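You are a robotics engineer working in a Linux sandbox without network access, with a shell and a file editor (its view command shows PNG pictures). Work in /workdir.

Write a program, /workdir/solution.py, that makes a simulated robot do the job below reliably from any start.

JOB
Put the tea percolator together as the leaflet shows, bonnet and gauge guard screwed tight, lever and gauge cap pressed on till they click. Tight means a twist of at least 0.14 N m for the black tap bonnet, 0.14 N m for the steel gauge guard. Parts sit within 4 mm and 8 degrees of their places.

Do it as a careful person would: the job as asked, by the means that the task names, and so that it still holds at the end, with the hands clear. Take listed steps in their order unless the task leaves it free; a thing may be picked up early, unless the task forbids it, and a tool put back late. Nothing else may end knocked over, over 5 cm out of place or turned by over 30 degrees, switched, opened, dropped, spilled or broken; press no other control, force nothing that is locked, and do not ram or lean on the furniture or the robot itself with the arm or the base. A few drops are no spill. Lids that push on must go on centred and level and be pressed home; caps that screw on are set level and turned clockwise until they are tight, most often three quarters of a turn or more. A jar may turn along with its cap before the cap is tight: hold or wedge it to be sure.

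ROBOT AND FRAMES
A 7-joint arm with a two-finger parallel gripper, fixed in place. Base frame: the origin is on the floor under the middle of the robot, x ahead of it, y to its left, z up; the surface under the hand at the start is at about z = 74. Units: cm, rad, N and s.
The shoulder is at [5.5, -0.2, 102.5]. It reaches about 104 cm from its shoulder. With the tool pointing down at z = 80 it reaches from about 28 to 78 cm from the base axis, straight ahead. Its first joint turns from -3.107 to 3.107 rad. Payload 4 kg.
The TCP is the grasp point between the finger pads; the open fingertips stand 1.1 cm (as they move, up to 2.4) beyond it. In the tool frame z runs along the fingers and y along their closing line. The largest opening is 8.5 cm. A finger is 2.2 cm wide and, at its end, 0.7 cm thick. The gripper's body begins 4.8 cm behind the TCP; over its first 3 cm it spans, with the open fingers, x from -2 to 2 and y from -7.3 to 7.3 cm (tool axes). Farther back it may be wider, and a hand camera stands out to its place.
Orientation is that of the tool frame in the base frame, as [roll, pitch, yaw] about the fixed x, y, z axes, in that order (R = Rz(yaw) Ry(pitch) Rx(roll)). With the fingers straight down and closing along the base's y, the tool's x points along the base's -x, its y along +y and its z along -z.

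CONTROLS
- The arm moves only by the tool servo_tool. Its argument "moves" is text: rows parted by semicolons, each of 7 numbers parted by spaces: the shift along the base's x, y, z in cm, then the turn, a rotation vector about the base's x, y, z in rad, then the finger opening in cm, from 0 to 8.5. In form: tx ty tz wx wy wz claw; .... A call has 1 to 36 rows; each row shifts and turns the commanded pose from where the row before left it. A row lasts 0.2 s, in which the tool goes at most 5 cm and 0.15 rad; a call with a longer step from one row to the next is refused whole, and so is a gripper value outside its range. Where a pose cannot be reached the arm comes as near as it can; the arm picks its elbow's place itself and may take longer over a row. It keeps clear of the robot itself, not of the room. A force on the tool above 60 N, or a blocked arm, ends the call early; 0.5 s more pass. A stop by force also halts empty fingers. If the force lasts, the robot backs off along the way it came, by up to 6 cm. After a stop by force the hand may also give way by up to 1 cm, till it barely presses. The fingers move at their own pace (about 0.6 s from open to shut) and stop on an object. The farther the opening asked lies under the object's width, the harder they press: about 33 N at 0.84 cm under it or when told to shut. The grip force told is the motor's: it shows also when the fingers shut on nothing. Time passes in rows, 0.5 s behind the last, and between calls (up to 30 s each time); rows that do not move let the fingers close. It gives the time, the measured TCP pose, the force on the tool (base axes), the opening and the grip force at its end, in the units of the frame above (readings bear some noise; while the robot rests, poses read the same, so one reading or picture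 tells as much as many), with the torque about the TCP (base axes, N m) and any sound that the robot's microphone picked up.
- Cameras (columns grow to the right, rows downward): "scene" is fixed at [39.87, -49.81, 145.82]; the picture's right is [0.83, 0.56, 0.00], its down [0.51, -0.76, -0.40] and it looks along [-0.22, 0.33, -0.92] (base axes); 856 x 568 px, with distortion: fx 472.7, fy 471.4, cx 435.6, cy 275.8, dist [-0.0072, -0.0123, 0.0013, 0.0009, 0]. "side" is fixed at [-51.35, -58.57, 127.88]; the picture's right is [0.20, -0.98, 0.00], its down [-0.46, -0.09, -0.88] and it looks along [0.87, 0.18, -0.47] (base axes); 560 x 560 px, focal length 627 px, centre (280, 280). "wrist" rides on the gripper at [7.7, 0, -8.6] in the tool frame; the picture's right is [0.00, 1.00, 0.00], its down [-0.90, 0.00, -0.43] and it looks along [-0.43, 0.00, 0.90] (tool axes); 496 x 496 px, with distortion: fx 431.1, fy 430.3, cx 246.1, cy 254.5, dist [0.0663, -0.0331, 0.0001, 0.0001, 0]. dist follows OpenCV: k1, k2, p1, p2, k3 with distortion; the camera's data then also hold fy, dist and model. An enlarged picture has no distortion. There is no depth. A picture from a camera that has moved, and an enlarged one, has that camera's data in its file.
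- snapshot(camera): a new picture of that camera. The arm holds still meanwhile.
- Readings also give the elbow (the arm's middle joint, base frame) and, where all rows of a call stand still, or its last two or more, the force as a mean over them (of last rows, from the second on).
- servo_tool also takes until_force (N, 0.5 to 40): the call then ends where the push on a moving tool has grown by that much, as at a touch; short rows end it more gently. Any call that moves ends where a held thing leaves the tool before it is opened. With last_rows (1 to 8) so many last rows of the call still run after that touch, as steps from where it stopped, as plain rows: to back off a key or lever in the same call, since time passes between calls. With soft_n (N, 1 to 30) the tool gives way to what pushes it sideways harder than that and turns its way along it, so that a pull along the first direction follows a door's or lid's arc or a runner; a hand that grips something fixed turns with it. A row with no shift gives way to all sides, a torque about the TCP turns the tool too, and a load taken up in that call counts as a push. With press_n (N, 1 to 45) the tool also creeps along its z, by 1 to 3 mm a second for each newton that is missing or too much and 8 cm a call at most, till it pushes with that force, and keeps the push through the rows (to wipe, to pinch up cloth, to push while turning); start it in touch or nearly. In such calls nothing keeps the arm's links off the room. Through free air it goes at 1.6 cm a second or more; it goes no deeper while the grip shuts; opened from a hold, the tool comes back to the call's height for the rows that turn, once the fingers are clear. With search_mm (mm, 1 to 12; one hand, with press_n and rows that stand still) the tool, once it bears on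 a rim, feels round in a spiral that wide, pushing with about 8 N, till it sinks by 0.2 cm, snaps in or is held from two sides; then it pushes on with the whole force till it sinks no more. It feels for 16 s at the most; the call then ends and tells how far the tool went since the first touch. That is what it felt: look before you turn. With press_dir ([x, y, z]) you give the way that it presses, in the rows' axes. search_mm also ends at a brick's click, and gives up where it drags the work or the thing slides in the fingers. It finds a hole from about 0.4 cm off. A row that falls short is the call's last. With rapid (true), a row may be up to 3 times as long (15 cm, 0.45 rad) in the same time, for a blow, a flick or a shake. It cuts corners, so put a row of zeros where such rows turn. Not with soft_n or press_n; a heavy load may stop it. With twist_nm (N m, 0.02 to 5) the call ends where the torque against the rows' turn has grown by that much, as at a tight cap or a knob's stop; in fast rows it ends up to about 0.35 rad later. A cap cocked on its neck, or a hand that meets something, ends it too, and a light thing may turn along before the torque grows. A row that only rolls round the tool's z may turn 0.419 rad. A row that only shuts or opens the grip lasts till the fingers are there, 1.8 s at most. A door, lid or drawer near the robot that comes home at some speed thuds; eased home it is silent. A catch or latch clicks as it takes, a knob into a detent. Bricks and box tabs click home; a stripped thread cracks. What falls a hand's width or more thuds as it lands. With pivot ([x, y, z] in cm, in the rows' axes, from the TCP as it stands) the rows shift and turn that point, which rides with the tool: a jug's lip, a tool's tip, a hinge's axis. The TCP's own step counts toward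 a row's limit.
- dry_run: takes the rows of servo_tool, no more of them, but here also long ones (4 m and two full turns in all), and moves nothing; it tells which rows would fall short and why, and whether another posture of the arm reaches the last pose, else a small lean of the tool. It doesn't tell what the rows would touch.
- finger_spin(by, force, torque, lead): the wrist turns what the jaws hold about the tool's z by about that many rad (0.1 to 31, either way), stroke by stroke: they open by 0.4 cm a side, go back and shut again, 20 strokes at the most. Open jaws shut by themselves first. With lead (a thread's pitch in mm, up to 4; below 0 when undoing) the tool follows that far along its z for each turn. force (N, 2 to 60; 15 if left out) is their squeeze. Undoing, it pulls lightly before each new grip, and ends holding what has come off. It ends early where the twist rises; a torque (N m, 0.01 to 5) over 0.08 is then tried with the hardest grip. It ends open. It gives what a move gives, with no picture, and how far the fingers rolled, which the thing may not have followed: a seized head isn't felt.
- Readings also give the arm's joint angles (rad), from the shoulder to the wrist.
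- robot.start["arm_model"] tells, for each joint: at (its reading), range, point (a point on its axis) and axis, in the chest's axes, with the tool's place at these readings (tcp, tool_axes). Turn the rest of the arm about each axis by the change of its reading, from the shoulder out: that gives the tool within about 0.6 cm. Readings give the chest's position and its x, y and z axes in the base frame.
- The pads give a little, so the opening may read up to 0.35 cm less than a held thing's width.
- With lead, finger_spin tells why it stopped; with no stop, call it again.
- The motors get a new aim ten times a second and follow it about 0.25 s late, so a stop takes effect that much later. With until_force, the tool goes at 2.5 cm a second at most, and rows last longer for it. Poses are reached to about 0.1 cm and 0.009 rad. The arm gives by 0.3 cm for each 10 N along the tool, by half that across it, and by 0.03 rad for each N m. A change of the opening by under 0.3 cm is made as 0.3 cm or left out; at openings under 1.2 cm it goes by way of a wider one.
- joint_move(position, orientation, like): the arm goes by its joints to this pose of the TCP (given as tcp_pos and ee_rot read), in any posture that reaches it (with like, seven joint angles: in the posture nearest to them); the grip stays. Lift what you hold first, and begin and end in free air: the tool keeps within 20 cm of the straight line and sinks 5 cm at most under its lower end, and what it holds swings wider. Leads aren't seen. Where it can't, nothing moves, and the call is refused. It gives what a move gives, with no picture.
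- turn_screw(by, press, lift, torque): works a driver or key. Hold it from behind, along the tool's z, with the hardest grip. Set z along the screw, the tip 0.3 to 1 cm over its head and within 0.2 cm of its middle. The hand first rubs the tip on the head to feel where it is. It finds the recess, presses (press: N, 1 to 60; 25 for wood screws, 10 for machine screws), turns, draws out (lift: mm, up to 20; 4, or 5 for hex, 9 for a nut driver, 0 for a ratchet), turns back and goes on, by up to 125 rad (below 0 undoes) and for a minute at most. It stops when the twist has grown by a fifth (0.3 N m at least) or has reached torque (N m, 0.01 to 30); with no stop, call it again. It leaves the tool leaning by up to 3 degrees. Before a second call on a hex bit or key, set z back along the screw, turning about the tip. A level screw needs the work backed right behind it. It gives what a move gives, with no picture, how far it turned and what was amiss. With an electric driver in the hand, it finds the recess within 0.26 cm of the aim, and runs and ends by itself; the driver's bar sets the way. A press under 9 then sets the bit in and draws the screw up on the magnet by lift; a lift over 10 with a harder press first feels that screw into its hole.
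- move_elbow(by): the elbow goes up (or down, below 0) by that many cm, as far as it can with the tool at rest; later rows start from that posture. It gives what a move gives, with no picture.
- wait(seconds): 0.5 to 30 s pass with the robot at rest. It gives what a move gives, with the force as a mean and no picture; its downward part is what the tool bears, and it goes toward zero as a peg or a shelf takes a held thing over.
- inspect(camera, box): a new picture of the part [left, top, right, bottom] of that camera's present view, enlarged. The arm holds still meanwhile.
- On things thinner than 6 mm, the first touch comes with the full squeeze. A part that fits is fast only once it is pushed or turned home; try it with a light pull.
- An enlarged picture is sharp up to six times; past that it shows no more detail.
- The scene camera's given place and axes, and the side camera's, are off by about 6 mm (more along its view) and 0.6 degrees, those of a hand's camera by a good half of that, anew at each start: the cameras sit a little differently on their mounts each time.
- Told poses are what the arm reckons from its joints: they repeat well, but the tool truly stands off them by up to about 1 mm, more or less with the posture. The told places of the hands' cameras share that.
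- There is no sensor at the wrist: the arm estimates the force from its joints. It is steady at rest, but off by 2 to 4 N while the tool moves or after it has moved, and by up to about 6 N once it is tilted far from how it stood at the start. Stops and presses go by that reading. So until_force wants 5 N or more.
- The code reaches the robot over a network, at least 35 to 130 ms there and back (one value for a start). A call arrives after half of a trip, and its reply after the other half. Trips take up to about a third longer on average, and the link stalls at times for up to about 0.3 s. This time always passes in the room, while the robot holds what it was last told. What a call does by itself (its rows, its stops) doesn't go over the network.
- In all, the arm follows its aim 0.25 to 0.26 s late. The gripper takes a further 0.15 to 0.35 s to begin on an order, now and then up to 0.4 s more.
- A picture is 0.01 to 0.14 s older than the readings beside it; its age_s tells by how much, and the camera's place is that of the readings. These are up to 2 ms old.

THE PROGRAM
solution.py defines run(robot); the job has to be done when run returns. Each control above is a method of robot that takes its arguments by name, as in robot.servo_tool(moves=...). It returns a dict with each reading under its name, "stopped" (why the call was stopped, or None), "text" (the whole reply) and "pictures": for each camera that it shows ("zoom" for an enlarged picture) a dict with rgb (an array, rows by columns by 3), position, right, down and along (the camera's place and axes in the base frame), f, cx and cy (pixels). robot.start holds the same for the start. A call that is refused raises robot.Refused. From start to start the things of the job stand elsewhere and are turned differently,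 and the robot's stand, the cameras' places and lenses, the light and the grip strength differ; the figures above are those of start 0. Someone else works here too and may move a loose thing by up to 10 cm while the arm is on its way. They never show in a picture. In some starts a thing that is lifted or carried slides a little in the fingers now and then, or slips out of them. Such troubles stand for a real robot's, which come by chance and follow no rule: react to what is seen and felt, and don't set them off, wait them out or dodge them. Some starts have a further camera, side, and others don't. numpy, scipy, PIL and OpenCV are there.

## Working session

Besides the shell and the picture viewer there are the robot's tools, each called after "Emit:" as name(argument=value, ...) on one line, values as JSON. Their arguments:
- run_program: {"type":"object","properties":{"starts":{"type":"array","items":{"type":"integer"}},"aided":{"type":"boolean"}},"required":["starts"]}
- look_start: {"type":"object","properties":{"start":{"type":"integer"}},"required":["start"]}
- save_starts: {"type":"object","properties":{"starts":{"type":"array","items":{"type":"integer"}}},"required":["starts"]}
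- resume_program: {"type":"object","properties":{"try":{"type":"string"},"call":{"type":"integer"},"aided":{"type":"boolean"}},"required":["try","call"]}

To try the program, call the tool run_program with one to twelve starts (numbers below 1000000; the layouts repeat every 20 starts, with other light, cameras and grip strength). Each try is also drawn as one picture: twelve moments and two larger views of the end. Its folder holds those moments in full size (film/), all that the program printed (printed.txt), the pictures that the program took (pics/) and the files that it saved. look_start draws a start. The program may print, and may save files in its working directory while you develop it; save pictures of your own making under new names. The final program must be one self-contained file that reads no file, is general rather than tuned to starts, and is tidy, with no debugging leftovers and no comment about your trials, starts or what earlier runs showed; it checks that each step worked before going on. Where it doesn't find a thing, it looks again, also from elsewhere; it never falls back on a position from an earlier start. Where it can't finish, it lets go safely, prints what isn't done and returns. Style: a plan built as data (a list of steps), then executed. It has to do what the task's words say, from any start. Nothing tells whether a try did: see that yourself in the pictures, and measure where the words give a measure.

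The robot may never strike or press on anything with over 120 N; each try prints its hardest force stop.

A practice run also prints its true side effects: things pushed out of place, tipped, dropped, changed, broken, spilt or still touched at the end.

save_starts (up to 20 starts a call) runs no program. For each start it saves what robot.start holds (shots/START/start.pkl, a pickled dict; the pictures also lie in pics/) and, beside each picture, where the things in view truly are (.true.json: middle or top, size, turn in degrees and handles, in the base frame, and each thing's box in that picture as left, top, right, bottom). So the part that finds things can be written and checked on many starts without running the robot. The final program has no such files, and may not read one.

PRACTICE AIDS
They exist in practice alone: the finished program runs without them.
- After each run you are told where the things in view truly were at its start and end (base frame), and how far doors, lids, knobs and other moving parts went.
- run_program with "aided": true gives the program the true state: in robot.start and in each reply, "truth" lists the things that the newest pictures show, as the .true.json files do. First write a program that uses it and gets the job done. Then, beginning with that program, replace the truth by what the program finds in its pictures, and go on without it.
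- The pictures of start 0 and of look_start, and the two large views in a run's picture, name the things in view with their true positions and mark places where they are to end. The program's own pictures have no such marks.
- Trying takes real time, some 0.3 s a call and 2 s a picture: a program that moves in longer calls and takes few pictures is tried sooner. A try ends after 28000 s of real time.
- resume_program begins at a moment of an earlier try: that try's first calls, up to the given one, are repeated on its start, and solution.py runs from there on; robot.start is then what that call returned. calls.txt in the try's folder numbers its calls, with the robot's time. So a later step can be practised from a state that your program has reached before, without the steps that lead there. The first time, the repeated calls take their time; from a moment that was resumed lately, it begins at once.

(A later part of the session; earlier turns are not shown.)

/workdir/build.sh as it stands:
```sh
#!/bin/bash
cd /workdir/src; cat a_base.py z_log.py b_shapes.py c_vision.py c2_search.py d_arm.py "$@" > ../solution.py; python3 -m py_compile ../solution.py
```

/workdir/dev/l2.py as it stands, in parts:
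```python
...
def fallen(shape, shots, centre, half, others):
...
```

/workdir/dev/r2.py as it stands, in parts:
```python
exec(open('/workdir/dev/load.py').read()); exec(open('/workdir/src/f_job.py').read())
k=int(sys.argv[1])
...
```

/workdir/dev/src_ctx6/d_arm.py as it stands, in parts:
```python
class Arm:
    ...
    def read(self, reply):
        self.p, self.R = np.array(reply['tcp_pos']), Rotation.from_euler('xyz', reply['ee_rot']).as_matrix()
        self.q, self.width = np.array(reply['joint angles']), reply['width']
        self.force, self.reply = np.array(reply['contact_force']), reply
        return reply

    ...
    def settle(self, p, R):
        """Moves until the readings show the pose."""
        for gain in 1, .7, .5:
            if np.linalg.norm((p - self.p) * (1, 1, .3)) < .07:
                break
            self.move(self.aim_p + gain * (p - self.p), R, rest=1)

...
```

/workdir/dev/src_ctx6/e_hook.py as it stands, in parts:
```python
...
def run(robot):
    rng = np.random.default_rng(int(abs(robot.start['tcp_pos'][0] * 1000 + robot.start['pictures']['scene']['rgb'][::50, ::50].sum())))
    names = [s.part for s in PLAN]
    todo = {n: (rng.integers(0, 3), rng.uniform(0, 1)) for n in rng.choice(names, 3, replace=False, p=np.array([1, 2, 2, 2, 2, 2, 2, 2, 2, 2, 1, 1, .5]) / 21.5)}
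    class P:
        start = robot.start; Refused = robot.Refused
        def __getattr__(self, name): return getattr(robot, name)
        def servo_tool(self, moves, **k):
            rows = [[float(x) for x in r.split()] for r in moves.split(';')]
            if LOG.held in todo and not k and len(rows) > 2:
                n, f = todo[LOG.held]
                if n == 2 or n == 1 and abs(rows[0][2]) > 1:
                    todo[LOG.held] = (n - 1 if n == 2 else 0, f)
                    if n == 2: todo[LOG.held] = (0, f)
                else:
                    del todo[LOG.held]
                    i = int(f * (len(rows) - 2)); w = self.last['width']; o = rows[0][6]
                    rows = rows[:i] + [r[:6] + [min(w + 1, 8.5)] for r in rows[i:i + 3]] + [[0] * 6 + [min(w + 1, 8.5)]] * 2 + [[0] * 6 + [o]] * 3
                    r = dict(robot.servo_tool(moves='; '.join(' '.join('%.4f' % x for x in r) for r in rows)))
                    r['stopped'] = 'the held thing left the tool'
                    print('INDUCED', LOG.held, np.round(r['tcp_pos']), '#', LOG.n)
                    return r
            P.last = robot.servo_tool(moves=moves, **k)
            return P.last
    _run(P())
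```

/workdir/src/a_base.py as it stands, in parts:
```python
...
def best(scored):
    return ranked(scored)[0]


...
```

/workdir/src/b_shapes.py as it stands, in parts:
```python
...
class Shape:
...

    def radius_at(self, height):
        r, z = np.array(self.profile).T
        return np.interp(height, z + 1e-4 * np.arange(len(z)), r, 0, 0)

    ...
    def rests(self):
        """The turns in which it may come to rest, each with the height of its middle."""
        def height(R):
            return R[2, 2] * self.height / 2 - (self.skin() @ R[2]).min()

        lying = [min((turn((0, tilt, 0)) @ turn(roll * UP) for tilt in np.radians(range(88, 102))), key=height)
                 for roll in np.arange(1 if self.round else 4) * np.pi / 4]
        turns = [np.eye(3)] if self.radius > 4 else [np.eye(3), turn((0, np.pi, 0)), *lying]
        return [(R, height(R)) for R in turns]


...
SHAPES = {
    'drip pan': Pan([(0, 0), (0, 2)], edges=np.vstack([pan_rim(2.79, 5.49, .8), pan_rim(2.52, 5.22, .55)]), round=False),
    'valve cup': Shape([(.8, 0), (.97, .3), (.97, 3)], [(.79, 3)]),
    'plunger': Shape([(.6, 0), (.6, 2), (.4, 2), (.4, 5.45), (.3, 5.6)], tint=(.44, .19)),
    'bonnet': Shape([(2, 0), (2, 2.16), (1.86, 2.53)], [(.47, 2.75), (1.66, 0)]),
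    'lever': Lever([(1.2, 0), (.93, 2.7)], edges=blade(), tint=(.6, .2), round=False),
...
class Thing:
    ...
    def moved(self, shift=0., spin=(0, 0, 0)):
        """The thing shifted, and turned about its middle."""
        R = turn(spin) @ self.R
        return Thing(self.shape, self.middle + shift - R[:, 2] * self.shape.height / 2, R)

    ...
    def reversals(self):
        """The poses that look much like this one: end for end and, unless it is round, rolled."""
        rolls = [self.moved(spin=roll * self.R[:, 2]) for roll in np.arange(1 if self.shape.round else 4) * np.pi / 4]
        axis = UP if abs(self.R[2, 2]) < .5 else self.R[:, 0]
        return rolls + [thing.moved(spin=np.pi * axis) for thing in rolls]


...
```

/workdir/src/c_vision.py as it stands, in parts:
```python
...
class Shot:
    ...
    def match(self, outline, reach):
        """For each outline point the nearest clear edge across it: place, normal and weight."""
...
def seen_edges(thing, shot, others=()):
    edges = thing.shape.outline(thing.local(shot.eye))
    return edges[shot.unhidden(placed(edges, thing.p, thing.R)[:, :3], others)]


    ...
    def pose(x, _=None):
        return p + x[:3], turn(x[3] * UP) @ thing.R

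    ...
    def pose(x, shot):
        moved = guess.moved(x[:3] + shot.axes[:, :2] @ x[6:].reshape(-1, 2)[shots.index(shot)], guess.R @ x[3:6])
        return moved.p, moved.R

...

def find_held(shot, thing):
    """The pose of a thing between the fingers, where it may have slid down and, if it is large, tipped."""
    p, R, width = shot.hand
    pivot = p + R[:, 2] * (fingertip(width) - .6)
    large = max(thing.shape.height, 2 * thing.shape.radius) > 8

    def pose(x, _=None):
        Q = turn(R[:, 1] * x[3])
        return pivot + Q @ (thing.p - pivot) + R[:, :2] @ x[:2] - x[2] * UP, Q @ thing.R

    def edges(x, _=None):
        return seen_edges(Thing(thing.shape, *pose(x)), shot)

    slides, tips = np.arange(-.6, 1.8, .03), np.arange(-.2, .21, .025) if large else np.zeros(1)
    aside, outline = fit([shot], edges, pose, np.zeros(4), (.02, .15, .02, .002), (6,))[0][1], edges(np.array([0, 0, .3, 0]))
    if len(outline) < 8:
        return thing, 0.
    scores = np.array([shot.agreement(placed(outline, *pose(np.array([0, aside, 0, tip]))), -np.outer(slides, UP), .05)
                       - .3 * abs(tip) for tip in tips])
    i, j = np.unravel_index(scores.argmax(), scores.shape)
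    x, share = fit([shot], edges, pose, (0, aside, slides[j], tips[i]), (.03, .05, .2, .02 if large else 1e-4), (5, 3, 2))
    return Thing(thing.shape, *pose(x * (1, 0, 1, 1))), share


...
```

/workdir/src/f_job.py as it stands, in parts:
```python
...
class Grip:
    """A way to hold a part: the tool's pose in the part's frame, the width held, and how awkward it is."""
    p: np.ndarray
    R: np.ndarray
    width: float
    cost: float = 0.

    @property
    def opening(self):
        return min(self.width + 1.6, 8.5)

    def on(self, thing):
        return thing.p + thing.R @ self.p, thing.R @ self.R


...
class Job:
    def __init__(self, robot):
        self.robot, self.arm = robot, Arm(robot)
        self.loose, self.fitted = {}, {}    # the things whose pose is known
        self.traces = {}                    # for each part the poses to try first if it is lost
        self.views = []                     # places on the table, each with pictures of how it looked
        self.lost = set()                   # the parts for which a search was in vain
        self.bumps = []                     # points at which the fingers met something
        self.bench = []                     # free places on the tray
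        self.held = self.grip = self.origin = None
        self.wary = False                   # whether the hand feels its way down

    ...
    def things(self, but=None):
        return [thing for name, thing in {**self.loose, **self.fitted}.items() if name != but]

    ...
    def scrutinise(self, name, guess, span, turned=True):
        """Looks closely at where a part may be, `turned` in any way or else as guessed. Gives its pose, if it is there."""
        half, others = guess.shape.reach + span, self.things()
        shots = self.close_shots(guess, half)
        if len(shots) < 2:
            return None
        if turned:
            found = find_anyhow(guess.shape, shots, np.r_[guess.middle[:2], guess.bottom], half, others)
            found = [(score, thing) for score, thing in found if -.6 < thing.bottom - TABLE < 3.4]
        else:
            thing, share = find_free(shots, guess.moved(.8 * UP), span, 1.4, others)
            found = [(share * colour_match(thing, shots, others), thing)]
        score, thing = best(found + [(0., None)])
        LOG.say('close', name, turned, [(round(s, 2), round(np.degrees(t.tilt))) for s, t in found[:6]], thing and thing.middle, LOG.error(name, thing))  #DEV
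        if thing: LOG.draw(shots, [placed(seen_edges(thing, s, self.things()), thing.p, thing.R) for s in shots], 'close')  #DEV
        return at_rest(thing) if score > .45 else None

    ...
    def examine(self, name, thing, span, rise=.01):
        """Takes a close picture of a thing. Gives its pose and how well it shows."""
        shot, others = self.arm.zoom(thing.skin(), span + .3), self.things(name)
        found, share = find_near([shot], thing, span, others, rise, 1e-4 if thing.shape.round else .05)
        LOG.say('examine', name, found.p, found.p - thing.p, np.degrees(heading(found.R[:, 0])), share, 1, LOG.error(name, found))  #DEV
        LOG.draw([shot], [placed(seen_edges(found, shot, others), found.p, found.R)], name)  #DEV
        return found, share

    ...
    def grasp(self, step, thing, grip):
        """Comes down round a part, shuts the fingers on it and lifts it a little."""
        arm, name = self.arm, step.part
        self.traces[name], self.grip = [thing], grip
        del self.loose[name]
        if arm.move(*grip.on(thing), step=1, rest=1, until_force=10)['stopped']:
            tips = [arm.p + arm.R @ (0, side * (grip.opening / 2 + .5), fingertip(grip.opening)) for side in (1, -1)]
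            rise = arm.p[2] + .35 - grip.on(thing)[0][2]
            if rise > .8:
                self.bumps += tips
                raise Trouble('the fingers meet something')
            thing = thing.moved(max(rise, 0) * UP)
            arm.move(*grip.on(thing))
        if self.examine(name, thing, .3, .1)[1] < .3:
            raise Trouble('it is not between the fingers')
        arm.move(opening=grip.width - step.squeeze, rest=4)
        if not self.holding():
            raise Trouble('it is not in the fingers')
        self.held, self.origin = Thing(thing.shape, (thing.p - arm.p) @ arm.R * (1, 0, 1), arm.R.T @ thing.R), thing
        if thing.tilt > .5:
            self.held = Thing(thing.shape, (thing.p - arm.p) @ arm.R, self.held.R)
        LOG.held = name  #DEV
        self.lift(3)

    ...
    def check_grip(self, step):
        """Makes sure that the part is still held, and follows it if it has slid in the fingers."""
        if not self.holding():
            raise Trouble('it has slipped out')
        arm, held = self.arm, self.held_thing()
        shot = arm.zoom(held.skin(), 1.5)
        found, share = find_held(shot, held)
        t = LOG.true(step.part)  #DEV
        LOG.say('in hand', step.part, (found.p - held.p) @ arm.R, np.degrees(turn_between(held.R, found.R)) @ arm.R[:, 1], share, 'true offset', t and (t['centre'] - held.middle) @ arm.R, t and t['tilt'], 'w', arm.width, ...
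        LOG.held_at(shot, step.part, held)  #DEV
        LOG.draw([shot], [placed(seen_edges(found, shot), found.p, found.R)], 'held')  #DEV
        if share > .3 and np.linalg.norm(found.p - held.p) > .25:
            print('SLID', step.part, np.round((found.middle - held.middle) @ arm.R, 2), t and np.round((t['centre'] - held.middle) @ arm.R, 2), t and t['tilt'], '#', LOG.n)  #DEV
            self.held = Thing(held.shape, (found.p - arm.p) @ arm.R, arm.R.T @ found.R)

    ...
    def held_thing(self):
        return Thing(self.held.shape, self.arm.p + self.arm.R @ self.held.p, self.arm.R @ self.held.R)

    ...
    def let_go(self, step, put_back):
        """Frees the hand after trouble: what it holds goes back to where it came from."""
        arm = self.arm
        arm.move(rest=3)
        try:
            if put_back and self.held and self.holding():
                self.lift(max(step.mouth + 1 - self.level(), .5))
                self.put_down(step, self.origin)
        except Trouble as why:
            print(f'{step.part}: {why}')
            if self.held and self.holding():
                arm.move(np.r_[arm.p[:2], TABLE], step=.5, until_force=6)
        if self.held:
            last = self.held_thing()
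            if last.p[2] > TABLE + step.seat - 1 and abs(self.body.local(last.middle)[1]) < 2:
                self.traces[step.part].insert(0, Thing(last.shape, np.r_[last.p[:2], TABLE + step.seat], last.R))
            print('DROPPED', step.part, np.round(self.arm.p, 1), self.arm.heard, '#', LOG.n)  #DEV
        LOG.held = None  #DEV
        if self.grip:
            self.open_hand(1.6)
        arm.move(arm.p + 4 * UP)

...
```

View /workdir/pics/m.png

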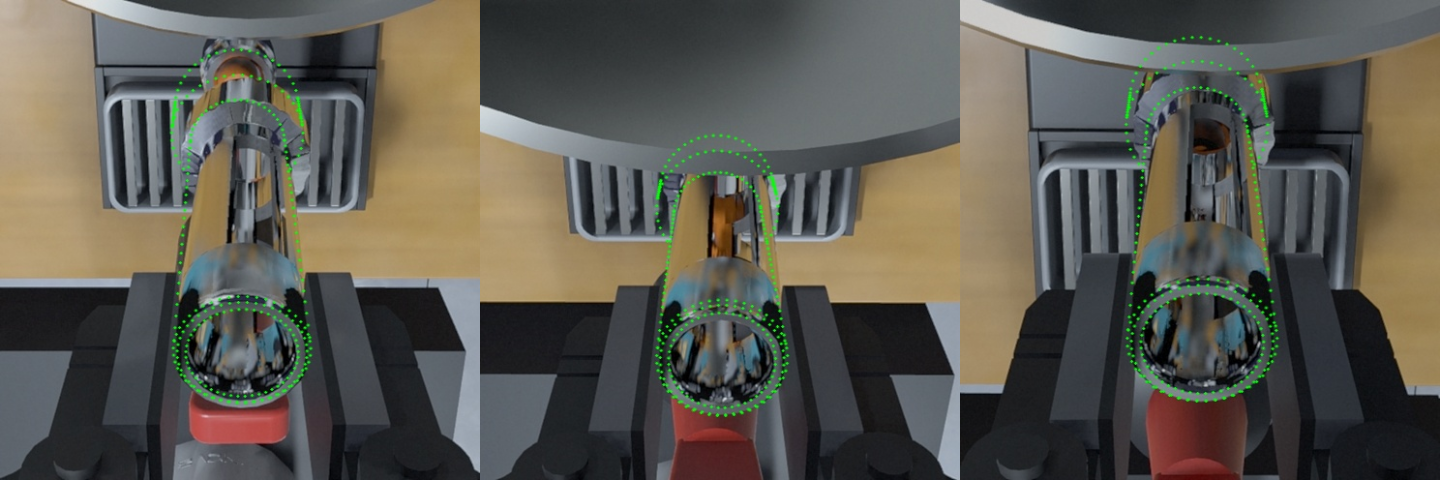

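```bash
cd /workdir/runs; python3 - <<'E'
import glob,re,numpy as np
from collections import defaultdict
D=defaultdict(list); T=[]
for f in sorted(glob.glob('033*/log.txt')+glob.glob('038*/log.txt')):
    seq=[]
    for l in open(f):
        if l.startswith('STEP'): seq=[]
        m=re.match(r'examine (.*?) \[.*\] \S+ (\S+) 1 err \[(.*?)\]',l)
        if m:
            seq.append((float(m[2]),np.array(m[3].split(),float)))
            if len(seq)==2 and seq[1][0]>.3: D[m[1]].append((seq[0][1],seq[1][1],seq[0][0],seq[1][0]))
        m=re.match(r'touch (.*?) \[',l)
        if m: T.append((f[:11],m[1]))
for n,A in D.items():
    h=np.array([a[0] for a in A]); g=np.array([a[1] for a in A])
    print(n,len(A),'hover rms %.2f max %.2f | grip rms %.2f max %.2f z %.2f+-%.2f'%(np.sqrt((h[:,:2]**2).sum(1).mean()),np.linalg.norm(h[:,:2],axis=1).max(),np.sqrt((g[:,:2]**2).sum(1).mean()),np.linalg.norm(g[:,:2],axis=1).max(),g[:,2].mean(),g[:,2].std()),'min shares',min(a[2] for a in A),min(a[3] for a in A))
from collections import Counter
print([(k,v) for k,v in Counter(T).items() if v>1])
E
grep -h "^NUDGED" 033*/log.txt 038*/log.txt | cut -c1-60 | awk '{print $2}' | sort | uniq -c; grep -h "^in hand drip" 0[23]*/log.txt | awk '{ for(i=1;i<=NF;i++) if($i=="w") t=$(i-1); if (t>1 && t<30) print }' | cut -c1-120; grep -h "^in hand lever" 038*/log.txt | cut -c1-110
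```

```text
drip pan 21 hover rms 0.08 max 0.16 | grip rms 0.10 max 0.20 z -0.07+-0.06 min shares 0.749 0.667
valve cup 15 hover rms 0.07 max 0.12 | grip rms 0.07 max 0.13 z 0.03+-0.05 min shares 0.844 0.89
plunger 15 hover rms 0.06 max 0.14 | grip rms 0.07 max 0.11 z -0.00+-0.03 min shares 0.56 0.582
bonnet 15 hover rms 0.07 max 0.16 | grip rms 0.07 max 0.15 z -0.05+-0.04 min shares 0.796 0.762
lever 15 hover rms 0.11 max 0.17 | grip rms 0.08 max 0.14 z 0.15+-0.05 min shares 0.413 0.493
seal 15 hover rms 0.09 max 0.20 | grip rms 0.08 max 0.17 z 0.03+-0.03 min shares 0.795 0.78
guard 15 hover rms 0.08 max 0.16 | grip rms 0.09 max 0.19 z 0.02+-0.05 min shares 0.677 0.776
tube 15 hover rms 0.07 max 0.11 | grip rms 0.08 max 0.11 z 0.04+-0.03 min shares 0.659 0.703
cap 15 hover rms 0.07 max 0.15 | grip rms 0.07 max 0.12 z 0.08+-0.04 min shares 0.678 0.726
stem 15 hover rms 0.08 max 0.21 | grip rms 0.08 max 0.21 z 0.01+-0.06 min shares 0.649 0.742
basket 14 hover rms 0.09 max 0.14 | grip rms 0.07 max 0.11 z -0.14+-0.05 min shares 0.588 0.743
cover 15 hover rms 0.07 max 0.10 | grip rms 0.08 max 0.12 z 0.08+-0.05 min shares 0.611 0.633
lid 14 hover rms 0.09 max 0.16 | grip rms 0.07 max 0.15 z 0.09+-0.05 min shares 0.797 0.739
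[(('038_start85', 'guard'), 4)]
      1 cap
      6 guard
      3 lever
      1 lid
      2 seal
      1 tube
in hand drip pan [-0.246 -0.006  0.265 -0.01 ] 0.596 true offset [-0.123  0.118  0.311] 4 w 5.61 34.1
in hand drip pan [-0.071 -0.     0.17 ] -1.797 0.85 true offset [-0.054 -0.075  0.237] 3 w 5.6 24.3
in hand drip pan [-0.228 -0.     0.367] -3.598 0.753 true offset [0.074 0.074 0.151] 3 w 5.6 23.9
in hand drip pan [-0.203  0.001  0.33 ] -3.277 0.822 true offset [-0.072  0.038  0.33 ] 4 w 5.6 26.8
in hand drip pan [-0.175 -0.     0.308] -3.593 0.642 true offset [-0.091 -0.057  0.293] 4 w 5.62 43.9
in hand drip pan [0.033 0.001 0.152] 2.492 0.365 true offset [ 0.129 -0.062  0.206] 4 w 5.61 38.4
in hand drip pan [0.018 0.004 0.238] 3.252 0.408 true offset [ 0.108 -0.011  0.334] 4 w 5.61 38.2
in hand drip pan [-0.013  0.     0.03 ] -0.058 0.406 true offset [ 0.052 -0.002  0.383] 2 w 5.61 38.4
in hand drip pan [-0.064  0.008  0.488] 1.457 0.352 true offset [0.087 0.029 0.412] 2 w 5.61 38.1
in hand drip pan [-0.2    0.     0.472] -4.963 0.852 true offset [ 0.043 -0.041  0.555] 7 w 5.6 36.9
in hand drip pan [-0.094  0.     0.146] -1.429 0.947 true offset [-0.08   0.007  0.142] 2 w 5.6 24.2
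in hand lever [ 0.004 -0.     0.088] -0.0 0.713 true offset [0.101 0.1   0.004] 0 w 0.99 31.0
in hand lever [ 0.088 -0.     0.022] 0.0 0.665 true offset [ 0.126 -0.013  0.032] 1 w 0.99 33.8
in hand lever [ 0.147 -0.    -0.247] 0.0 0.577 true offset [ 0.035  0.019 -0.057] 0 w 0.99 33.5
in hand lever [ 0.073 -0.    -0.069] 0.0 0.621 true offset [-0.097 -0.     0.267] 0 w 0.99 34.1
in hand lever [ 0.086  0.001 -0.142] 0.0 0.564 true offset [ 0.071  0.002 -0.034] 0 w 0.99 35.2
in hand lever [ 0.091  0.001 -0.189] 0.0 0.547 true offset [ 0.083  0.032 -0.029] 0 w 1.0 24.9
in hand lever [-0.021 -0.     0.246] -0.0 0.613 true offset [ 0.092 -0.096  0.049] 0 w 0.99 42.0
in hand lever [ 0.022 -0.001  0.187] 0.0 0.628 true offset [ 0.09  -0.091  0.109] 0 w 0.99 41.7
in hand lever [ 0.013 -0.     0.035] -0.0 0.672 true offset [ 0.062  0.118 -0.027] 1 w 1.01 43.8
in hand lever [-0.012 -0.     0.066] 0.0 0.643 true offset [ 0.022  0.03  -0.04 ] 1 w 0.99 44.3
in hand lever [ 0.031 -0.001  0.154] 0.0 0.563 true offset [0.094 0.007 0.19 ] 1 w 0.99 44.7
in hand lever [-0.008  0.001  0.125] 0.0 0.721 true offset [ 0.141  0.06  -0.035] 1 w 0.99 35.8
in hand lever [-0.031 -0.     0.233] -0.001 0.647 true offset [ 0.071 -0.054  0.121] 1 w 1.0 22.9
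```

```bash
cd /workdir/src; python3 - <<'E'
def sub(f, a, b):
    s=open(f).read(); assert s.count(a)==1,(f,a,s.count(a)); open(f,'w').write(s.replace(a,b))
f='c_vision.py'
sub(f,'''def find_held(shot, thing):
    """The pose of a thing between the fingers, where it may have slid down and, if it is large, tipped."""''','''def find_held(shot, thing, others):
    """The pose of a thing between the fingers, where it may have slid down and, if it is held off centre, tipped."""''')
sub(f,"    large = max(thing.shape.height, 2 * thing.shape.radius) > 8\n","    lopsided = np.linalg.norm((thing.middle - pivot)[:2]) > 1.5\n")
sub(f,"        return seen_edges(Thing(thing.shape, *pose(x)), shot)\n","        return seen_edges(Thing(thing.shape, *pose(x)), shot, others)\n")
sub(f,".025) if large else",".025) if lopsided else")
sub(f,".02 if large else",".02 if lopsided else")
f='b_shapes.py'
sub(f,'''        turns = [np.eye(3)] if self.radius > 4 else''','''        turns = [np.eye(3)] if self.squat else''')
sub(f,'''    def radius_at(self''','''    @property
    def squat(self):
        """Whether it is too wide to fall over."""
        return self.radius > self.height

    def radius_at(self''')
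sub(f,'''        return rolls + [thing.moved(spin=np.pi * axis) for thing in rolls]''','''        return [] if self.shape.squat else rolls + [thing.moved(spin=np.pi * axis) for thing in rolls]''')
f='f_job.py'
sub(f,"find_held(shot, held)","find_held(shot, held, self.things())")
sub(f,'''        self.lost = set() ''','''        self.fallen = set()                 # the parts that have left the fingers and may lie in any way
        self.lost = set() ''')
sub(f,'''        score, thing = best(found + [(0., None)])
''','''        doubt = .03 if name in self.fallen else .3
        _, score, thing = best([(score - doubt * (thing.tilt > .6), score, thing) for score, thing in found] + [(0, 0, None)])
''')
sub(f,'''            last = self.held_thing()
''','''            last = self.held_thing()
            self.fallen.add(step.part)
''')
sub(f,'''        if self.examine(name, thing, .3, .1)[1] < .3:''','''        arm.settle(*grip.on(thing))
        if self.examine(name, thing, .3, .1)[1] < .3:''')
E
cd ..; ./build.sh f_job.py; python3 - <<'E'
exec(open('/workdir/dev/load.py').read())
print({k:s.squat for k,s in SHAPES.items()})
E
grep -E "^(close|wide|TROUBLE)" runs/038_start{84,85,87,92}/log.txt | cut -c1-230
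```

```text
{'drip pan': np.True_, 'valve cup': False, 'plunger': False, 'bonnet': False, 'lever': np.False_, 'seal': False, 'guard': False, 'tube': False, 'cap': False, 'stem': False, 'basket': True, 'cover': True, 'lid': True}
runs/038_start84/log.txt:TROUBLE the arm is stopped on its way # 491
runs/038_start84/log.txt:close cover False [(0.22, 0)] [ 61.551 -36.03   76.12 ] err [ 2.35 -2.63  0.42] tilt 0
runs/038_start84/log.txt:wide cover True [(0.88, [59.2, -33.3, 75.7]), (0.88, [59.2, -33.3, 75.7]), (0.88, [59.2, -33.3, 75.7]), (0.77, [59.2, -33.2, 74.3])] [59.2, -33.4, 75.7]
runs/038_start84/log.txt:close cover True [(0.67, 2), (0.66, 0), (0.65, 0), (0.64, 0), (0.31, 178), (0.3, 2)] [ 59.232 -33.366  75.825] err [0.03 0.03 0.13] tilt 0
runs/038_start85/log.txt:TROUBLE it is not between the fingers # 233
runs/038_start85/log.txt:close seal False [(0.0, 2)] [ 54.016 -39.921  75.97 ] err [ 5.62 -6.02  0.77] tilt 0
runs/038_start85/log.txt:wide seal True [(0.82, [48.2, -33.8, 75.1]), (0.82, [48.1, -33.8, 75.2]), (0.82, [48.1, -33.8, 75.2]), (0.81, [48.2, -33.8, 75.1])] [48.4, -33.9, 75.2]
runs/038_start85/log.txt:close seal True [(0.83, 0), (0.83, 0), (0.83, 0), (0.83, 0), (0.63, 179), (0.63, 179)] [ 48.212 -33.923  75.089] err [-0.19 -0.02 -0.11] tilt 0
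runs/038_start87/log.txt:TROUBLE it is not where it was # 233
runs/038_start87/log.txt:close seal False [(0.0, 1)] [ 10.859 -74.097  76.609] err [-6.04 -5.1   1.41] tilt 0
runs/038_start87/log.txt:wide seal True [(0.81, [16.8, -69.0, 75.3]), (0.8, [16.8, -68.9, 75.5]), (0.79, [16.8, -69.0, 75.3]), (0.79, [16.8, -69.0, 75.3])] [16.9, -69.0, 75.2]
runs/038_start87/log.txt:close seal True [(0.82, 0), (0.82, 0), (0.82, 0), (0.82, 0), (0.68, 179), (0.68, 179)] [ 16.846 -69.023  75.219] err [-0.05 -0.02  0.02] tilt 0
runs/038_start92/log.txt:TROUBLE it is not between the fingers # 425
runs/038_start92/log.txt:close cover False [(0.08, 1)] [54.267 23.234 77.67 ] err [ 1.37 -5.37  1.97] tilt 0
runs/038_start92/log.txt:wide cover True [(0.87, [52.8, 28.4, 75.8]), (0.87, [52.8, 28.4, 75.8]), (0.87, [52.8, 28.4, 75.8]), (0.78, [52.6, 28.3, 75.0])] [52.9, 28.6, 75.7]
runs/038_start92/log.txt:close cover True [(0.67, 0), (0.66, 0), (0.66, 0), (0.66, 0), (0.36, 179), (0.17, 0)] [52.862 28.454 75.92 ] err [-0.04 -0.15  0.22] tilt 0
```

```bash
cd /workdir; sed -i 's/(rng.integers(0, 3), rng.uniform(0, 1))/(rng.choice([0, 0, 0, 2]), rng.uniform(0, 1))/; s/rng.choice(names, 3,/rng.choice(names, 2,/' src/e_hook.py; ./build.sh f_job.py e_hook.py
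```

```text
(no output)
```

Emit:
run_program(starts=[100,101,103,106,109,110,111,113], aided=true)

```text
start 100: the program ran to its end; ended at 298 s after 163 calls; force stops 0; side effects: none; picture: runs/039_start100/film.png
truly, at the start (base frame, cm): tea percolator middle [30.8, -31.7, 85.2], turned -135.0 degrees; white valve cup middle [28.7, -55.0, 75.9], turned -134.0 degrees; brass plunger middle [9.9, -38.5, 77.2], turned -134.0 degrees; orange gauge seal middle [14.4, -69.5, 75.2], turned -134.0 degrees; clear gauge tube middle [5.7, -42.8, 78.7], turned -134.0 degrees; steel riser stem middle [-1.6, -51.0, 80.8], turned -134.0 degrees; steel tea basket middle [66.9, -15.4, 76.4], turned -135.0 degrees; steel basket cover middle [57.0, -25.3, 75.7], turned -135.0 degrees; percolator lid middle [49.6, -8.0, 76.8], turned -135.0 degrees; grey drip pan middle [18.0, -51.0, 75.4], turned -134.0 degrees; black tap bonnet middle [23.1, -60.1, 75.8], turned -134.0 degrees; red tap lever middle [18.8, -64.9, 77.5], turned -134.0 degrees; steel gauge guard middle [7.0, -53.0, 78.9], turned -134.0 degrees; blue gauge cap middle [2.4, -57.9, 75.9], turned -134.0 degrees; teal parts tray middle [12.7, -53.6, 75.1], turned -134.0 degrees
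truly, at the end (base frame, cm): tea percolator middle [30.8, -31.7, 85.2], turned -135.0 degrees; white valve cup middle [28.7, -31.1, 76.3], turned -105.0 degrees; brass plunger middle [9.9, -38.5, 77.2], turned -134.0 degrees; orange gauge seal middle [14.4, -69.5, 75.2], turned -134.0 degrees; clear gauge tube middle [5.7, -42.8, 78.7], turned -134.0 degrees; steel riser stem middle [-1.6, -51.0, 80.8], turned -134.0 degrees; steel tea basket middle [66.9, -15.4, 76.4], turned -135.0 degrees; steel basket cover middle [57.0, -25.3, 75.7], turned -135.0 degrees; percolator lid middle [49.6, -8.0, 76.8], turned -135.0 degrees; grey drip pan middle [23.1, -23.9, 75.8], turned -135.0 degrees; black tap bonnet middle [23.1, -60.1, 75.8], turned -134.0 degrees; red tap lever middle [18.8, -64.9, 77.5], turned -134.0 degrees; steel gauge guard middle [7.0, -53.0, 78.9], turned -134.0 degrees; blue gauge cap middle [2.4, -57.9, 75.9], turned -134.0 degrees; teal parts tray middle [12.7, -53.6, 75.1], turned -134.0 degrees
INDUCED valve cup [ 23. -24. 105.] # 97
valve cup: the arm is stopped on its way; trying again
DROPPED valve cup [ 23.1 -24.  104.6] ['heard: thud'] # 99
valve cup: the hand cannot get at it. Not done: valve cup, plunger, bonnet, lever, seal, guard, tube, cap, stem, basket, cover, lid
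real 263 calls 163 valve cup [-9.09  1.06 -9.4 ] tilt 180 yaw 0 age 0; plunger [ -1.03  19.59 -10.6 ] tilt 0 yaw 0 age 0; bonnet [-25.64  25.53 -10.8 ] tilt 0 yaw 0 age 0; lever [-25.99  31.96 -13.6 ] tilt 0 yaw 1.0 age 0; seal [-20.03  38.33 -10.8 ] tilt 0 yaw 0 age 0; guard [ -3.13  31.89 -10.4 ] tilt 0 yaw 0 age 0; tube [  5.   25.6 -12.4] tilt 0 yaw 0 age 0; cap [ -3.34  38.61 -18.5 ] tilt 0 yaw 0 age 0; stem [16.01 36.56 -7.6 ] tilt 0 yaw 0 age 0; basket [ -7.25 -37.05 -15.1 ] tilt 0 yaw 0 age 0; cover [ -7.25 -23.05 -18.5 ] tilt 0 yaw 0 age 0; lid [ 10.21 -30.05 -21.3 ] tilt 0 yaw 0 age 0;

start 101: the program ran to its end; ended at 1174 s after 581 calls; force stops 0; side effects: none; picture: runs/039_start101/film.png
truly, at the start (base frame, cm): tea percolator middle [39.5, 9.0, 85.2], turned -90.0 degrees; white valve cup middle [54.5, -9.0, 75.9], turned -90.0 degrees; brass plunger middle [29.5, -10.0, 77.2], turned -90.0 degrees; orange gauge seal middle [54.2, -29.3, 75.2], turned -90.0 degrees; clear gauge tube middle [29.5, -16.0, 78.7], turned -90.0 degrees; steel riser stem middle [29.8, -27.0, 80.8], turned -90.0 degrees; steel tea basket middle [52.5, 44.0, 76.4], turned -90.0 degrees; steel basket cover middle [52.5, 30.0, 75.7], turned -90.0 degrees; percolator lid middle [35.0, 37.0, 76.8], turned -90.0 degrees; grey drip pan middle [44.0, -13.5, 75.4], turned -90.0 degrees; black tap bonnet middle [54.0, -16.5, 75.8], turned -90.0 degrees; red tap lever middle [54.2, -23.0, 77.5], turned -90.0 degrees; steel gauge guard middle [37.5, -22.5, 78.9], turned -90.0 degrees; blue gauge cap middle [37.5, -29.2, 75.9], turned -90.0 degrees; teal parts tray middle [42.0, 37.0, 74.7], turned -90.0 degrees
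truly, at the end (base frame, cm): tea percolator middle [39.4, 9.0, 85.2], turned -90.0 degrees; white valve cup middle [28.5, 9.1, 85.7], turned -75.0 degrees; brass plunger middle [28.4, 9.1, 87.8], turned -45.0 degrees; orange gauge seal middle [34.6, 9.1, 86.0], turned -44.0 degrees; clear gauge tube middle [34.6, 9.0, 91.1], turned -45.0 degrees; steel riser stem middle [46.3, 9.0, 88.4], turned -30.0 degrees; steel tea basket middle [46.2, 9.1, 91.5], turned -119.0 degrees; percolator lid middle [46.3, 9.1, 98.1], turned -120.0 degrees; grey drip pan middle [28.4, 9.1, 75.8], turned -91.0 degrees; black tap bonnet middle [28.5, 9.1, 86.6], turned -75.0 degrees; red tap lever middle [28.5, 9.1, 91.1], turned -89.0 degrees; steel gauge guard middle [34.6, 9.1, 89.3], turned -44.0 degrees; blue gauge cap middle [34.6, 9.1, 94.5], turned -19.0 degrees
INDUCED seal [ 54. -29.  99.] # 239
seal: the arm is stopped on its way; trying again
DROPPED seal [ 54.1 -29.4  99.4] ['heard: snap', 'heard: thud'] # 241
INDUCED cap [ 41. -19. 103.] # 404
cap: the arm is stopped on its way; trying again
DROPPED cap [ 40.9 -19.4 102.8] ['heard: thud'] # 406
real 795 calls 581

start 103: the program ran to its end; ended at 1084 s after 555 calls; force stops 0; side effects: none; picture: runs/039_start103/film.png
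truly, at the start (base frame, cm): tea percolator middle [30.7, -39.2, 85.2], turned -135.0 degrees; white valve cup middle [28.7, -62.6, 75.9], turned -135.0 degrees; brass plunger middle [10.3, -45.6, 77.2], turned -135.0 degrees; orange gauge seal middle [14.1, -76.7, 75.2], turned -135.0 degrees; clear gauge tube middle [6.0, -49.8, 78.7], turned -135.0 degrees; steel riser stem middle [-1.5, -57.8, 80.8], turned -135.0 degrees; steel tea basket middle [67.5, -23.5, 76.4], turned -124.0 degrees; steel basket cover middle [54.0, -36.2, 75.7], turned 25.0 degrees; percolator lid middle [47.4, -16.2, 76.8], turned -135.0 degrees; grey drip pan middle [18.1, -58.3, 75.4], turned -135.0 degrees; black tap bonnet middle [23.0, -67.5, 75.8], turned -135.0 degrees; red tap lever middle [18.6, -72.3, 77.5], turned -135.0 degrees; steel gauge guard middle [7.1, -60.1, 78.9], turned -135.0 degrees; blue gauge cap middle [2.4, -64.8, 75.9], turned -135.0 degrees; teal parts tray middle [12.8, -60.8, 75.1], turned -135.0 degrees
truly, at the end (base frame, cm): tea percolator middle [30.8, -39.2, 85.2], turned -135.0 degrees; white valve cup middle [23.1, -31.5, 85.7], turned -136.0 degrees; brass plunger middle [23.0, -31.5, 87.8], turned -121.0 degrees; orange gauge seal middle [27.3, -35.8, 86.0], turned -137.0 degrees; clear gauge tube middle [27.3, -35.7, 91.1], turned -105.0 degrees; steel riser stem middle [35.6, -44.1, 88.4], turned -105.0 degrees; steel tea basket middle [35.6, -44.1, 91.5], turned -139.0 degrees; percolator lid middle [35.6, -43.9, 98.1], turned -150.0 degrees; grey drip pan middle [23.1, -31.4, 75.8], turned -135.0 degrees; black tap bonnet middle [23.0, -31.4, 86.6], turned -120.0 degrees; red tap lever middle [23.0, -31.4, 91.1], turned -135.0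 degrees; steel gauge guard middle [27.3, -35.7, 89.3], turned -105.0 degrees; blue gauge cap middle [27.3, -35.7, 94.5], turned -106.0 degrees
SLID lever [-0.1  -0.    0.25] [ 0.14 -0.07  0.02] 0 # 211
INDUCED seal [ 14. -74.  92.] # 237
seal: the arm is stopped on its way; trying again
DROPPED seal [ 13.8 -74.2  92. ] ['heard: snap'] # 239
guard: the arm does not get there; trying again
INDUCED cap [  2. -64.  91.] # 402
cap: the arm is stopped on its way; trying again
DROPPED cap [  2.3 -63.8  91.4] [] # 404
real 704 calls 555

start 106: the program ran to its end; ended at 1341 s after 632 calls; force stops 0; side effects: none; picture: runs/039_start106/film.png
truly, at the start (base frame, cm): tea percolator middle [39.5, -1.0, 85.2], turned -90.0 degrees; white valve cup middle [54.5, -19.0, 75.9], turned -90.0 degrees; brass plunger middle [29.5, -20.0, 77.2], turned -90.0 degrees; orange gauge seal middle [54.2, -39.3, 75.2], turned -90.0 degrees; clear gauge tube middle [29.5, -26.0, 78.7], turned -90.0 degrees; steel riser stem middle [29.8, -37.0, 80.8], turned -90.0 degrees; steel tea basket middle [52.8, 33.4, 76.4], turned -90.0 degrees; steel basket cover middle [54.1, 21.1, 75.7], turned -150.0 degrees; percolator lid middle [35.3, 26.2, 76.8], turned -90.0 degrees; grey drip pan middle [44.0, -23.5, 75.4], turned -90.0 degrees; black tap bonnet middle [54.0, -26.5, 75.8], turned -90.0 degrees; red tap lever middle [54.2, -33.0, 77.5], turned -90.0 degrees; steel gauge guard middle [37.5, -32.5, 78.9], turned -90.0 degrees; blue gauge cap middle [37.5, -39.2, 75.9], turned -90.0 degrees; teal parts tray middle [42.3, 26.3, 74.7], turned -90.0 degrees
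truly, at the end (base frame, cm): tea percolator middle [39.4, -1.0, 85.2], turned -90.0 degrees; white valve cup middle [28.4, -0.9, 85.7], turned -74.0 degrees; brass plunger middle [28.4, -0.9, 87.8], turned -63.0 degrees; orange gauge seal middle [34.6, -0.9, 86.0], turned -45.0 degrees; clear gauge tube middle [34.6, -1.0, 91.1], turned -45.0 degrees; steel riser stem middle [46.3, -0.9, 88.4], turned -30.0 degrees; steel tea basket middle [46.2, -0.9, 91.5], turned -115.0 degrees; percolator lid middle [46.3, -0.9, 98.1], turned -120.0 degrees; grey drip pan middle [28.4, -1.0, 75.8], turned -90.0 degrees; black tap bonnet middle [28.5, -0.9, 86.6], turned -90.0 degrees; red tap lever middle [28.5, -0.9, 91.1], turned -89.0 degrees; steel gauge guard middle [34.6, -1.0, 89.3], turned -45.0 degrees; blue gauge cap middle [34.6, -1.0, 94.5], turned -45.0 degrees
INDUCED drip pan [ 31. -16. 105.] # 55
drip pan: the arm is stopped on its way; trying again
DROPPED drip pan [ 31.3 -16.2 105.1] ['heard: thud'] # 57
INDUCED seal [ 53. -28. 103.] # 302
seal: the arm is stopped on its way; trying again
DROPPED seal [ 52.6 -27.6 103.1] ['heard: snap', 'heard: thud'] # 304
SLID seal [-0.77  0.01  0.89] [ 0.   -0.18 -0.16] 161 # 357
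real 865 calls 632 seal [-0.1 -0.1  0. ] tilt 180 yaw 0 age 0;

start 109: the program ran to its end; ended at 1080 s after 550 calls; force stops 0; side effects: none; picture: runs/039_start109/film.png
truly, at the start (base frame, cm): tea percolator middle [30.7, -32.1, 85.2], turned -135.0 degrees; white valve cup middle [28.8, -55.2, 75.9], turned -132.0 degrees; brass plunger middle [9.4, -39.3, 77.2], turned -132.0 degrees; orange gauge seal middle [15.1, -70.2, 75.2], turned -132.0 degrees; clear gauge tube middle [5.4, -43.8, 78.7], turned -132.0 degrees; steel riser stem middle [-1.7, -52.3, 80.8], turned -132.0 degrees; steel tea basket middle [68.1, -13.0, 76.4], turned -84.0 degrees; steel basket cover middle [57.1, -25.4, 75.7], turned -135.0 degrees; percolator lid middle [49.8, -8.0, 76.8], turned -135.0 degrees; grey drip pan middle [17.9, -51.6, 75.4], turned -132.0 degrees; black tap bonnet middle [23.4, -60.5, 75.8], turned -132.0 degrees; red tap lever middle [19.3, -65.5, 77.5], turned -132.0 degrees; steel gauge guard middle [7.1, -54.0, 78.9], turned -132.0 degrees; blue gauge cap middle [2.7, -59.0, 75.9], turned -132.0 degrees; teal parts tray middle [12.8, -54.4, 75.1], turned -132.0 degrees
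truly, at the end (base frame, cm): tea percolator middle [30.7, -32.1, 85.2], turned -135.0 degrees; white valve cup middle [23.0, -24.5, 85.7], turned -133.0 degrees; brass plunger middle [23.0, -24.5, 87.8], turned -115.0 degrees; orange gauge seal middle [27.3, -28.7, 86.0], turned -116.0 degrees; clear gauge tube middle [27.3, -28.7, 91.1], turned -102.0 degrees; steel riser stem middle [35.6, -36.9, 88.4], turned -102.0 degrees; steel tea basket middle [35.5, -36.8, 91.5], turned -114.0 degrees; steel basket cover middle [35.6, -36.9, 94.2], turned -151.0 degrees; percolator lid middle [35.6, -37.1, 98.1], turned -166.0 degrees; grey drip pan middle [22.9, -24.3, 75.8], turned -135.0 degrees; black tap bonnet middle [22.9, -24.4, 86.6], turned -71.0 degrees; red tap lever middle [22.9, -24.4, 91.1], turned -135.0 degrees; steel gauge guard middle [27.3, -28.7, 89.3], turned -101.0 degrees; blue gauge cap middle [27.3, -28.7, 94.5], turned -121.0 degrees
INDUCED valve cup [ 29. -55.  97.] # 95
valve cup: the arm is stopped on its way; trying again
DROPPED valve cup [ 28.7 -55.1  97.2] [] # 97
INDUCED cap [  3. -59. 103.] # 397
cap: the arm is stopped on its way; trying again
DROPPED cap [  2.6 -58.8 102.9] ['heard: thud'] # 399
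real 694 calls 550 lid [-0.25  0.07  0.  ] tilt 0 yaw 0 age 0;

start 110: the program ran to its end; ended at 1224 s after 597 calls; force stops 0; side effects: none; picture: runs/039_start110/film.png
truly, at the start (base frame, cm): tea percolator middle [37.8, -25.1, 85.2], turned -135.0 degrees; white valve cup middle [35.9, -48.4, 75.9], turned -134.0 degrees; brass plunger middle [17.2, -31.8, 77.2], turned -134.0 degrees; orange gauge seal middle [21.7, -62.9, 75.2], turned -134.0 degrees; clear gauge tube middle [13.0, -36.2, 78.7], turned -134.0 degrees; steel riser stem middle [5.6, -44.3, 80.8], turned -134.0 degrees; steel tea basket middle [69.7, -6.9, 76.4], turned 48.0 degrees; steel basket cover middle [62.1, -19.8, 75.7], turned 91.0 degrees; percolator lid middle [55.4, -2.0, 76.8], turned -132.0 degrees; grey drip pan middle [25.2, -44.4, 75.4], turned -134.0 degrees; black tap bonnet middle [30.4, -53.5, 75.8], turned -134.0 degrees; red tap lever middle [26.0, -58.3, 77.5], turned -134.0 degrees; steel gauge guard middle [14.3, -46.4, 78.9], turned -134.0 degrees; blue gauge cap middle [9.7, -51.2, 75.9], turned -134.0 degrees; teal parts tray middle [20.0, -47.0, 75.1], turned -134.0 degrees
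truly, at the end (base frame, cm): tea percolator middle [37.7, -25.0, 85.2], turned -135.0 degrees; white valve cup middle [30.0, -17.3, 85.7], turned -120.0 degrees; clear gauge tube middle [34.3, -21.4, 91.1], turned -102.0 degrees; steel riser stem middle [42.5, -29.9, 88.4], turned -48.0 degrees; steel tea basket middle [42.5, -29.9, 91.5], turned 36.0 degrees; steel basket cover middle [42.6, -30.0, 94.2], turned 90.0 degrees; percolator lid middle [42.7, -29.8, 98.1], turned -162.0 degrees; grey drip pan middle [30.0, -17.2, 75.8], turned -135.0 degrees; black tap bonnet middle [30.0, -17.3, 86.6], turned -135.0 degrees; red tap lever middle [30.0, -17.3, 91.1], turned -135.0 degrees; steel gauge guard middle [34.3, -21.6, 89.3], turned -103.0 degrees; blue gauge cap middle [34.3, -21.6, 94.5], turned -73.0 degrees
INDUCED tube [ 13. -36. 110.] # 343
tube: the arm is stopped on its way; trying again
DROPPED tube [ 13.1 -36.2 109.8] ['heard: thud'] # 345
INDUCED stem [  5. -45. 113.] # 430
stem: the arm is stopped on its way; trying again
DROPPED stem [  5.2 -44.5 113. ] ['heard: snap', 'heard: thud'] # 432
real 951 calls 597 cover [-0.25  0.07  0.  ] tilt 0 yaw 0 age 0;

start 111: the program ran to its end; ended at 1657 s after 691 calls; force stops 0; side effects: pot seal on the floor; picture: runs/039_start111/film.png
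truly, at the start (base frame, cm): tea percolator middle [34.3, -28.6, 85.2], turned -135.0 degrees; white valve cup middle [32.2, -52.0, 75.9], turned -135.0 degrees; brass plunger middle [13.8, -35.0, 77.2], turned -135.0 degrees; orange gauge seal middle [17.6, -66.1, 75.2], turned -135.0 degrees; clear gauge tube middle [9.6, -39.2, 78.7], turned -135.0 degrees; steel riser stem middle [2.0, -47.2, 80.8], turned -135.0 degrees; steel tea basket middle [68.7, -10.0, 76.4], turned 12.0 degrees; steel basket cover middle [61.6, -21.3, 75.7], turned 132.0 degrees; percolator lid middle [50.9, -5.6, 76.8], turned -135.0 degrees; grey drip pan middle [21.6, -47.7, 75.4], turned -135.0 degrees; black tap bonnet middle [26.5, -56.9, 75.8], turned -135.0 degrees; red tap lever middle [22.1, -61.7, 77.5], turned -135.0 degrees; steel gauge guard middle [10.6, -49.5, 78.9], turned -135.0 degrees; blue gauge cap middle [5.9, -54.2, 75.9], turned -135.0 degrees; teal parts tray middle [16.3, -50.2, 75.1], turned -135.0 degrees
truly, at the end (base frame, cm): tea percolator middle [34.3, -28.5, 85.2], turned -135.0 degrees; white valve cup middle [26.7, -20.7, 85.7], turned -120.0 degrees; brass plunger middle [26.6, -20.7, 87.8], turned -105.0 degrees; orange gauge seal middle [-21.2, -44.2, 0.6], turned 0.0 degrees; clear gauge tube middle [9.6, -39.2, 78.7], turned -135.0 degrees; steel riser stem middle [2.0, -47.2, 80.8], turned -135.0 degrees; steel tea basket middle [68.7, -10.0, 76.4], turned 12.0 degrees; steel basket cover middle [61.6, -21.3, 75.7], turned 132.0 degrees; percolator lid middle [50.9, -5.6, 76.8], turned -135.0 degrees; grey drip pan middle [26.6, -20.7, 75.8], turned -136.0 degrees; black tap bonnet middle [26.6, -20.7, 86.6], turned -120.0 degrees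; red tap lever middle [26.6, -20.7, 91.1], turned -135.0 degrees; steel gauge guard middle [10.6, -49.5, 78.9], turned -135.0 degrees; blue gauge cap middle [5.9, -54.2, 75.9], turned -135.0 degrees; teal parts tray middle [16.3, -50.2, 75.1], turned -135.0 degrees; striped towel middle [7.3, -82.4, 75.5], its own corners [[19.0, -89.1, 74.1], [5.9, -66.6, 74.1], [-8.4, -81.4, 74.1], [10.3, -98.3, 74.4]], 34% lying open
INDUCED lever [ 22. -60. 106.] # 211
lever: the arm is stopped on its way; trying again
DROPPED lever [ 21.7 -59.8 105.7] ['heard: thud'] # 213
INDUCED seal [ 31. -35. 103.] # 279
seal: the arm is stopped on its way; trying again
DROPPED seal [ 30.9 -34.7 103. ] ['heard: snap', 'heard: thud, thud, thud, thud'] # 281
a look is left out: the arm does not get there
seal: the arm does not get there; trying again
seal: the hand cannot get at it. Not done: seal, guard, tube, cap, stem, basket, cover, lid
real 1097 calls 691 seal [ 23.24  50.35 -85.5 ] tilt 90 yaw 0 age 0; guard [ -2.99  31.61 -10.4 ] tilt 0 yaw 0 age 0; tube [  5.    25.03 -12.4 ] tilt 0 yaw 0 age 0; cap [ -2.99  38.25 -18.5 ] tilt 0 yaw 0 age 0; stem [16.37 36.06 -7.6 ] tilt 0 yaw 0 age 0; basket [ -4.49 -37.41 -15.1 ] tilt 0 yaw 0 age 0; cover [ -7.46 -24.4  -18.5 ] tilt 0 yaw 0 age 0; lid [ 11.2  -27.93 -21.3 ] tilt 0 yaw 0 age 0;

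start 113: the program ran to its end; ended at 1080 s after 496 calls; force stops 0; side effects: none; picture: runs/039_start113/film.png
truly, at the start (base frame, cm): tea percolator middle [36.0, -37.0, 85.2], turned -132.0 degrees; white valve cup middle [32.2, -59.0, 75.9], turned -135.0 degrees; brass plunger middle [13.8, -42.1, 77.2], turned -135.0 degrees; orange gauge seal middle [17.6, -73.2, 75.2], turned -135.0 degrees; clear gauge tube middle [9.5, -46.3, 78.7], turned -135.0 degrees; steel riser stem middle [2.0, -54.3, 80.8], turned -135.0 degrees; steel tea basket middle [68.7, -17.0, 76.4], turned 38.0 degrees; steel basket cover middle [57.7, -30.5, 75.7], turned -150.0 degrees; percolator lid middle [50.9, -12.7, 76.8], turned -135.0 degrees; grey drip pan middle [21.6, -54.8, 75.4], turned -135.0 degrees; black tap bonnet middle [26.5, -64.0, 75.8], turned -135.0 degrees; red tap lever middle [22.1, -68.7, 77.5], turned -135.0 degrees; steel gauge guard middle [10.6, -56.6, 78.9], turned -135.0 degrees; blue gauge cap middle [5.9, -61.3, 75.9], turned -135.0 degrees; teal parts tray middle [16.3, -57.3, 75.1], turned -135.0 degrees
truly, at the end (base frame, cm): tea percolator middle [36.0, -37.0, 85.2], turned -132.0 degrees; brass plunger middle [27.9, -29.6, 87.8], turned -120.0 degrees; clear gauge tube middle [8.0, -50.0, 76.2], turned 155.0 degrees; steel riser stem middle [2.0, -54.3, 80.8], turned -135.0 degrees; steel tea basket middle [68.7, -17.0, 76.4], turned 38.0 degrees; steel basket cover middle [57.7, -30.5, 75.7], turned -150.0 degrees; percolator lid middle [50.9, -12.7, 76.8], turned -135.0 degrees; grey drip pan middle [27.9, -29.7, 75.8], turned -133.0 degrees; black tap bonnet middle [27.9, -29.6, 86.6], turned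 -135.0 degrees; red tap lever middle [27.9, -29.6, 91.1], turned -132.0 degrees; steel gauge guard middle [32.4, -33.7, 89.3], turned -119.0 degrees; blue gauge cap middle [5.9, -61.3, 75.9], turned -135.0 degrees; teal parts tray middle [16.3, -57.3, 75.1], turned -135.0 degrees
drip pan: it is not between the fingers; trying again
INDUCED guard [ 11. -57.  88.] # 329
guard: it has slipped out; trying again
DROPPED guard [ 10.6 -56.6  87.8] [] # 331
INDUCED tube [ 10. -46. 110.] # 436
tube: the arm is stopped on its way; trying again
DROPPED tube [  9.7 -46.3 109.8] ['heard: thud'] # 438
tube: the hand cannot get at it. Not done: tube, cap, stem, basket, cover, lid
real 727 calls 496 tube [  7.21  28.4  -12.6 ] tilt 107 yaw 0 age 0; cap [  1.21  38.2  -18.5 ] tilt 0 yaw 0 age 0; stem [20.44 35.61 -7.6 ] tilt 0 yaw 0 age 0; basket [ -4.17 -36.74 -15.1 ] tilt 0 yaw 0 age 0; cover [ -5.03 -19.35 -18.5 ] tilt 0 yaw 0 age 0; lid [ 11.94 -28.03 -21.3 ] tilt 0 yaw 0 age 0;
```

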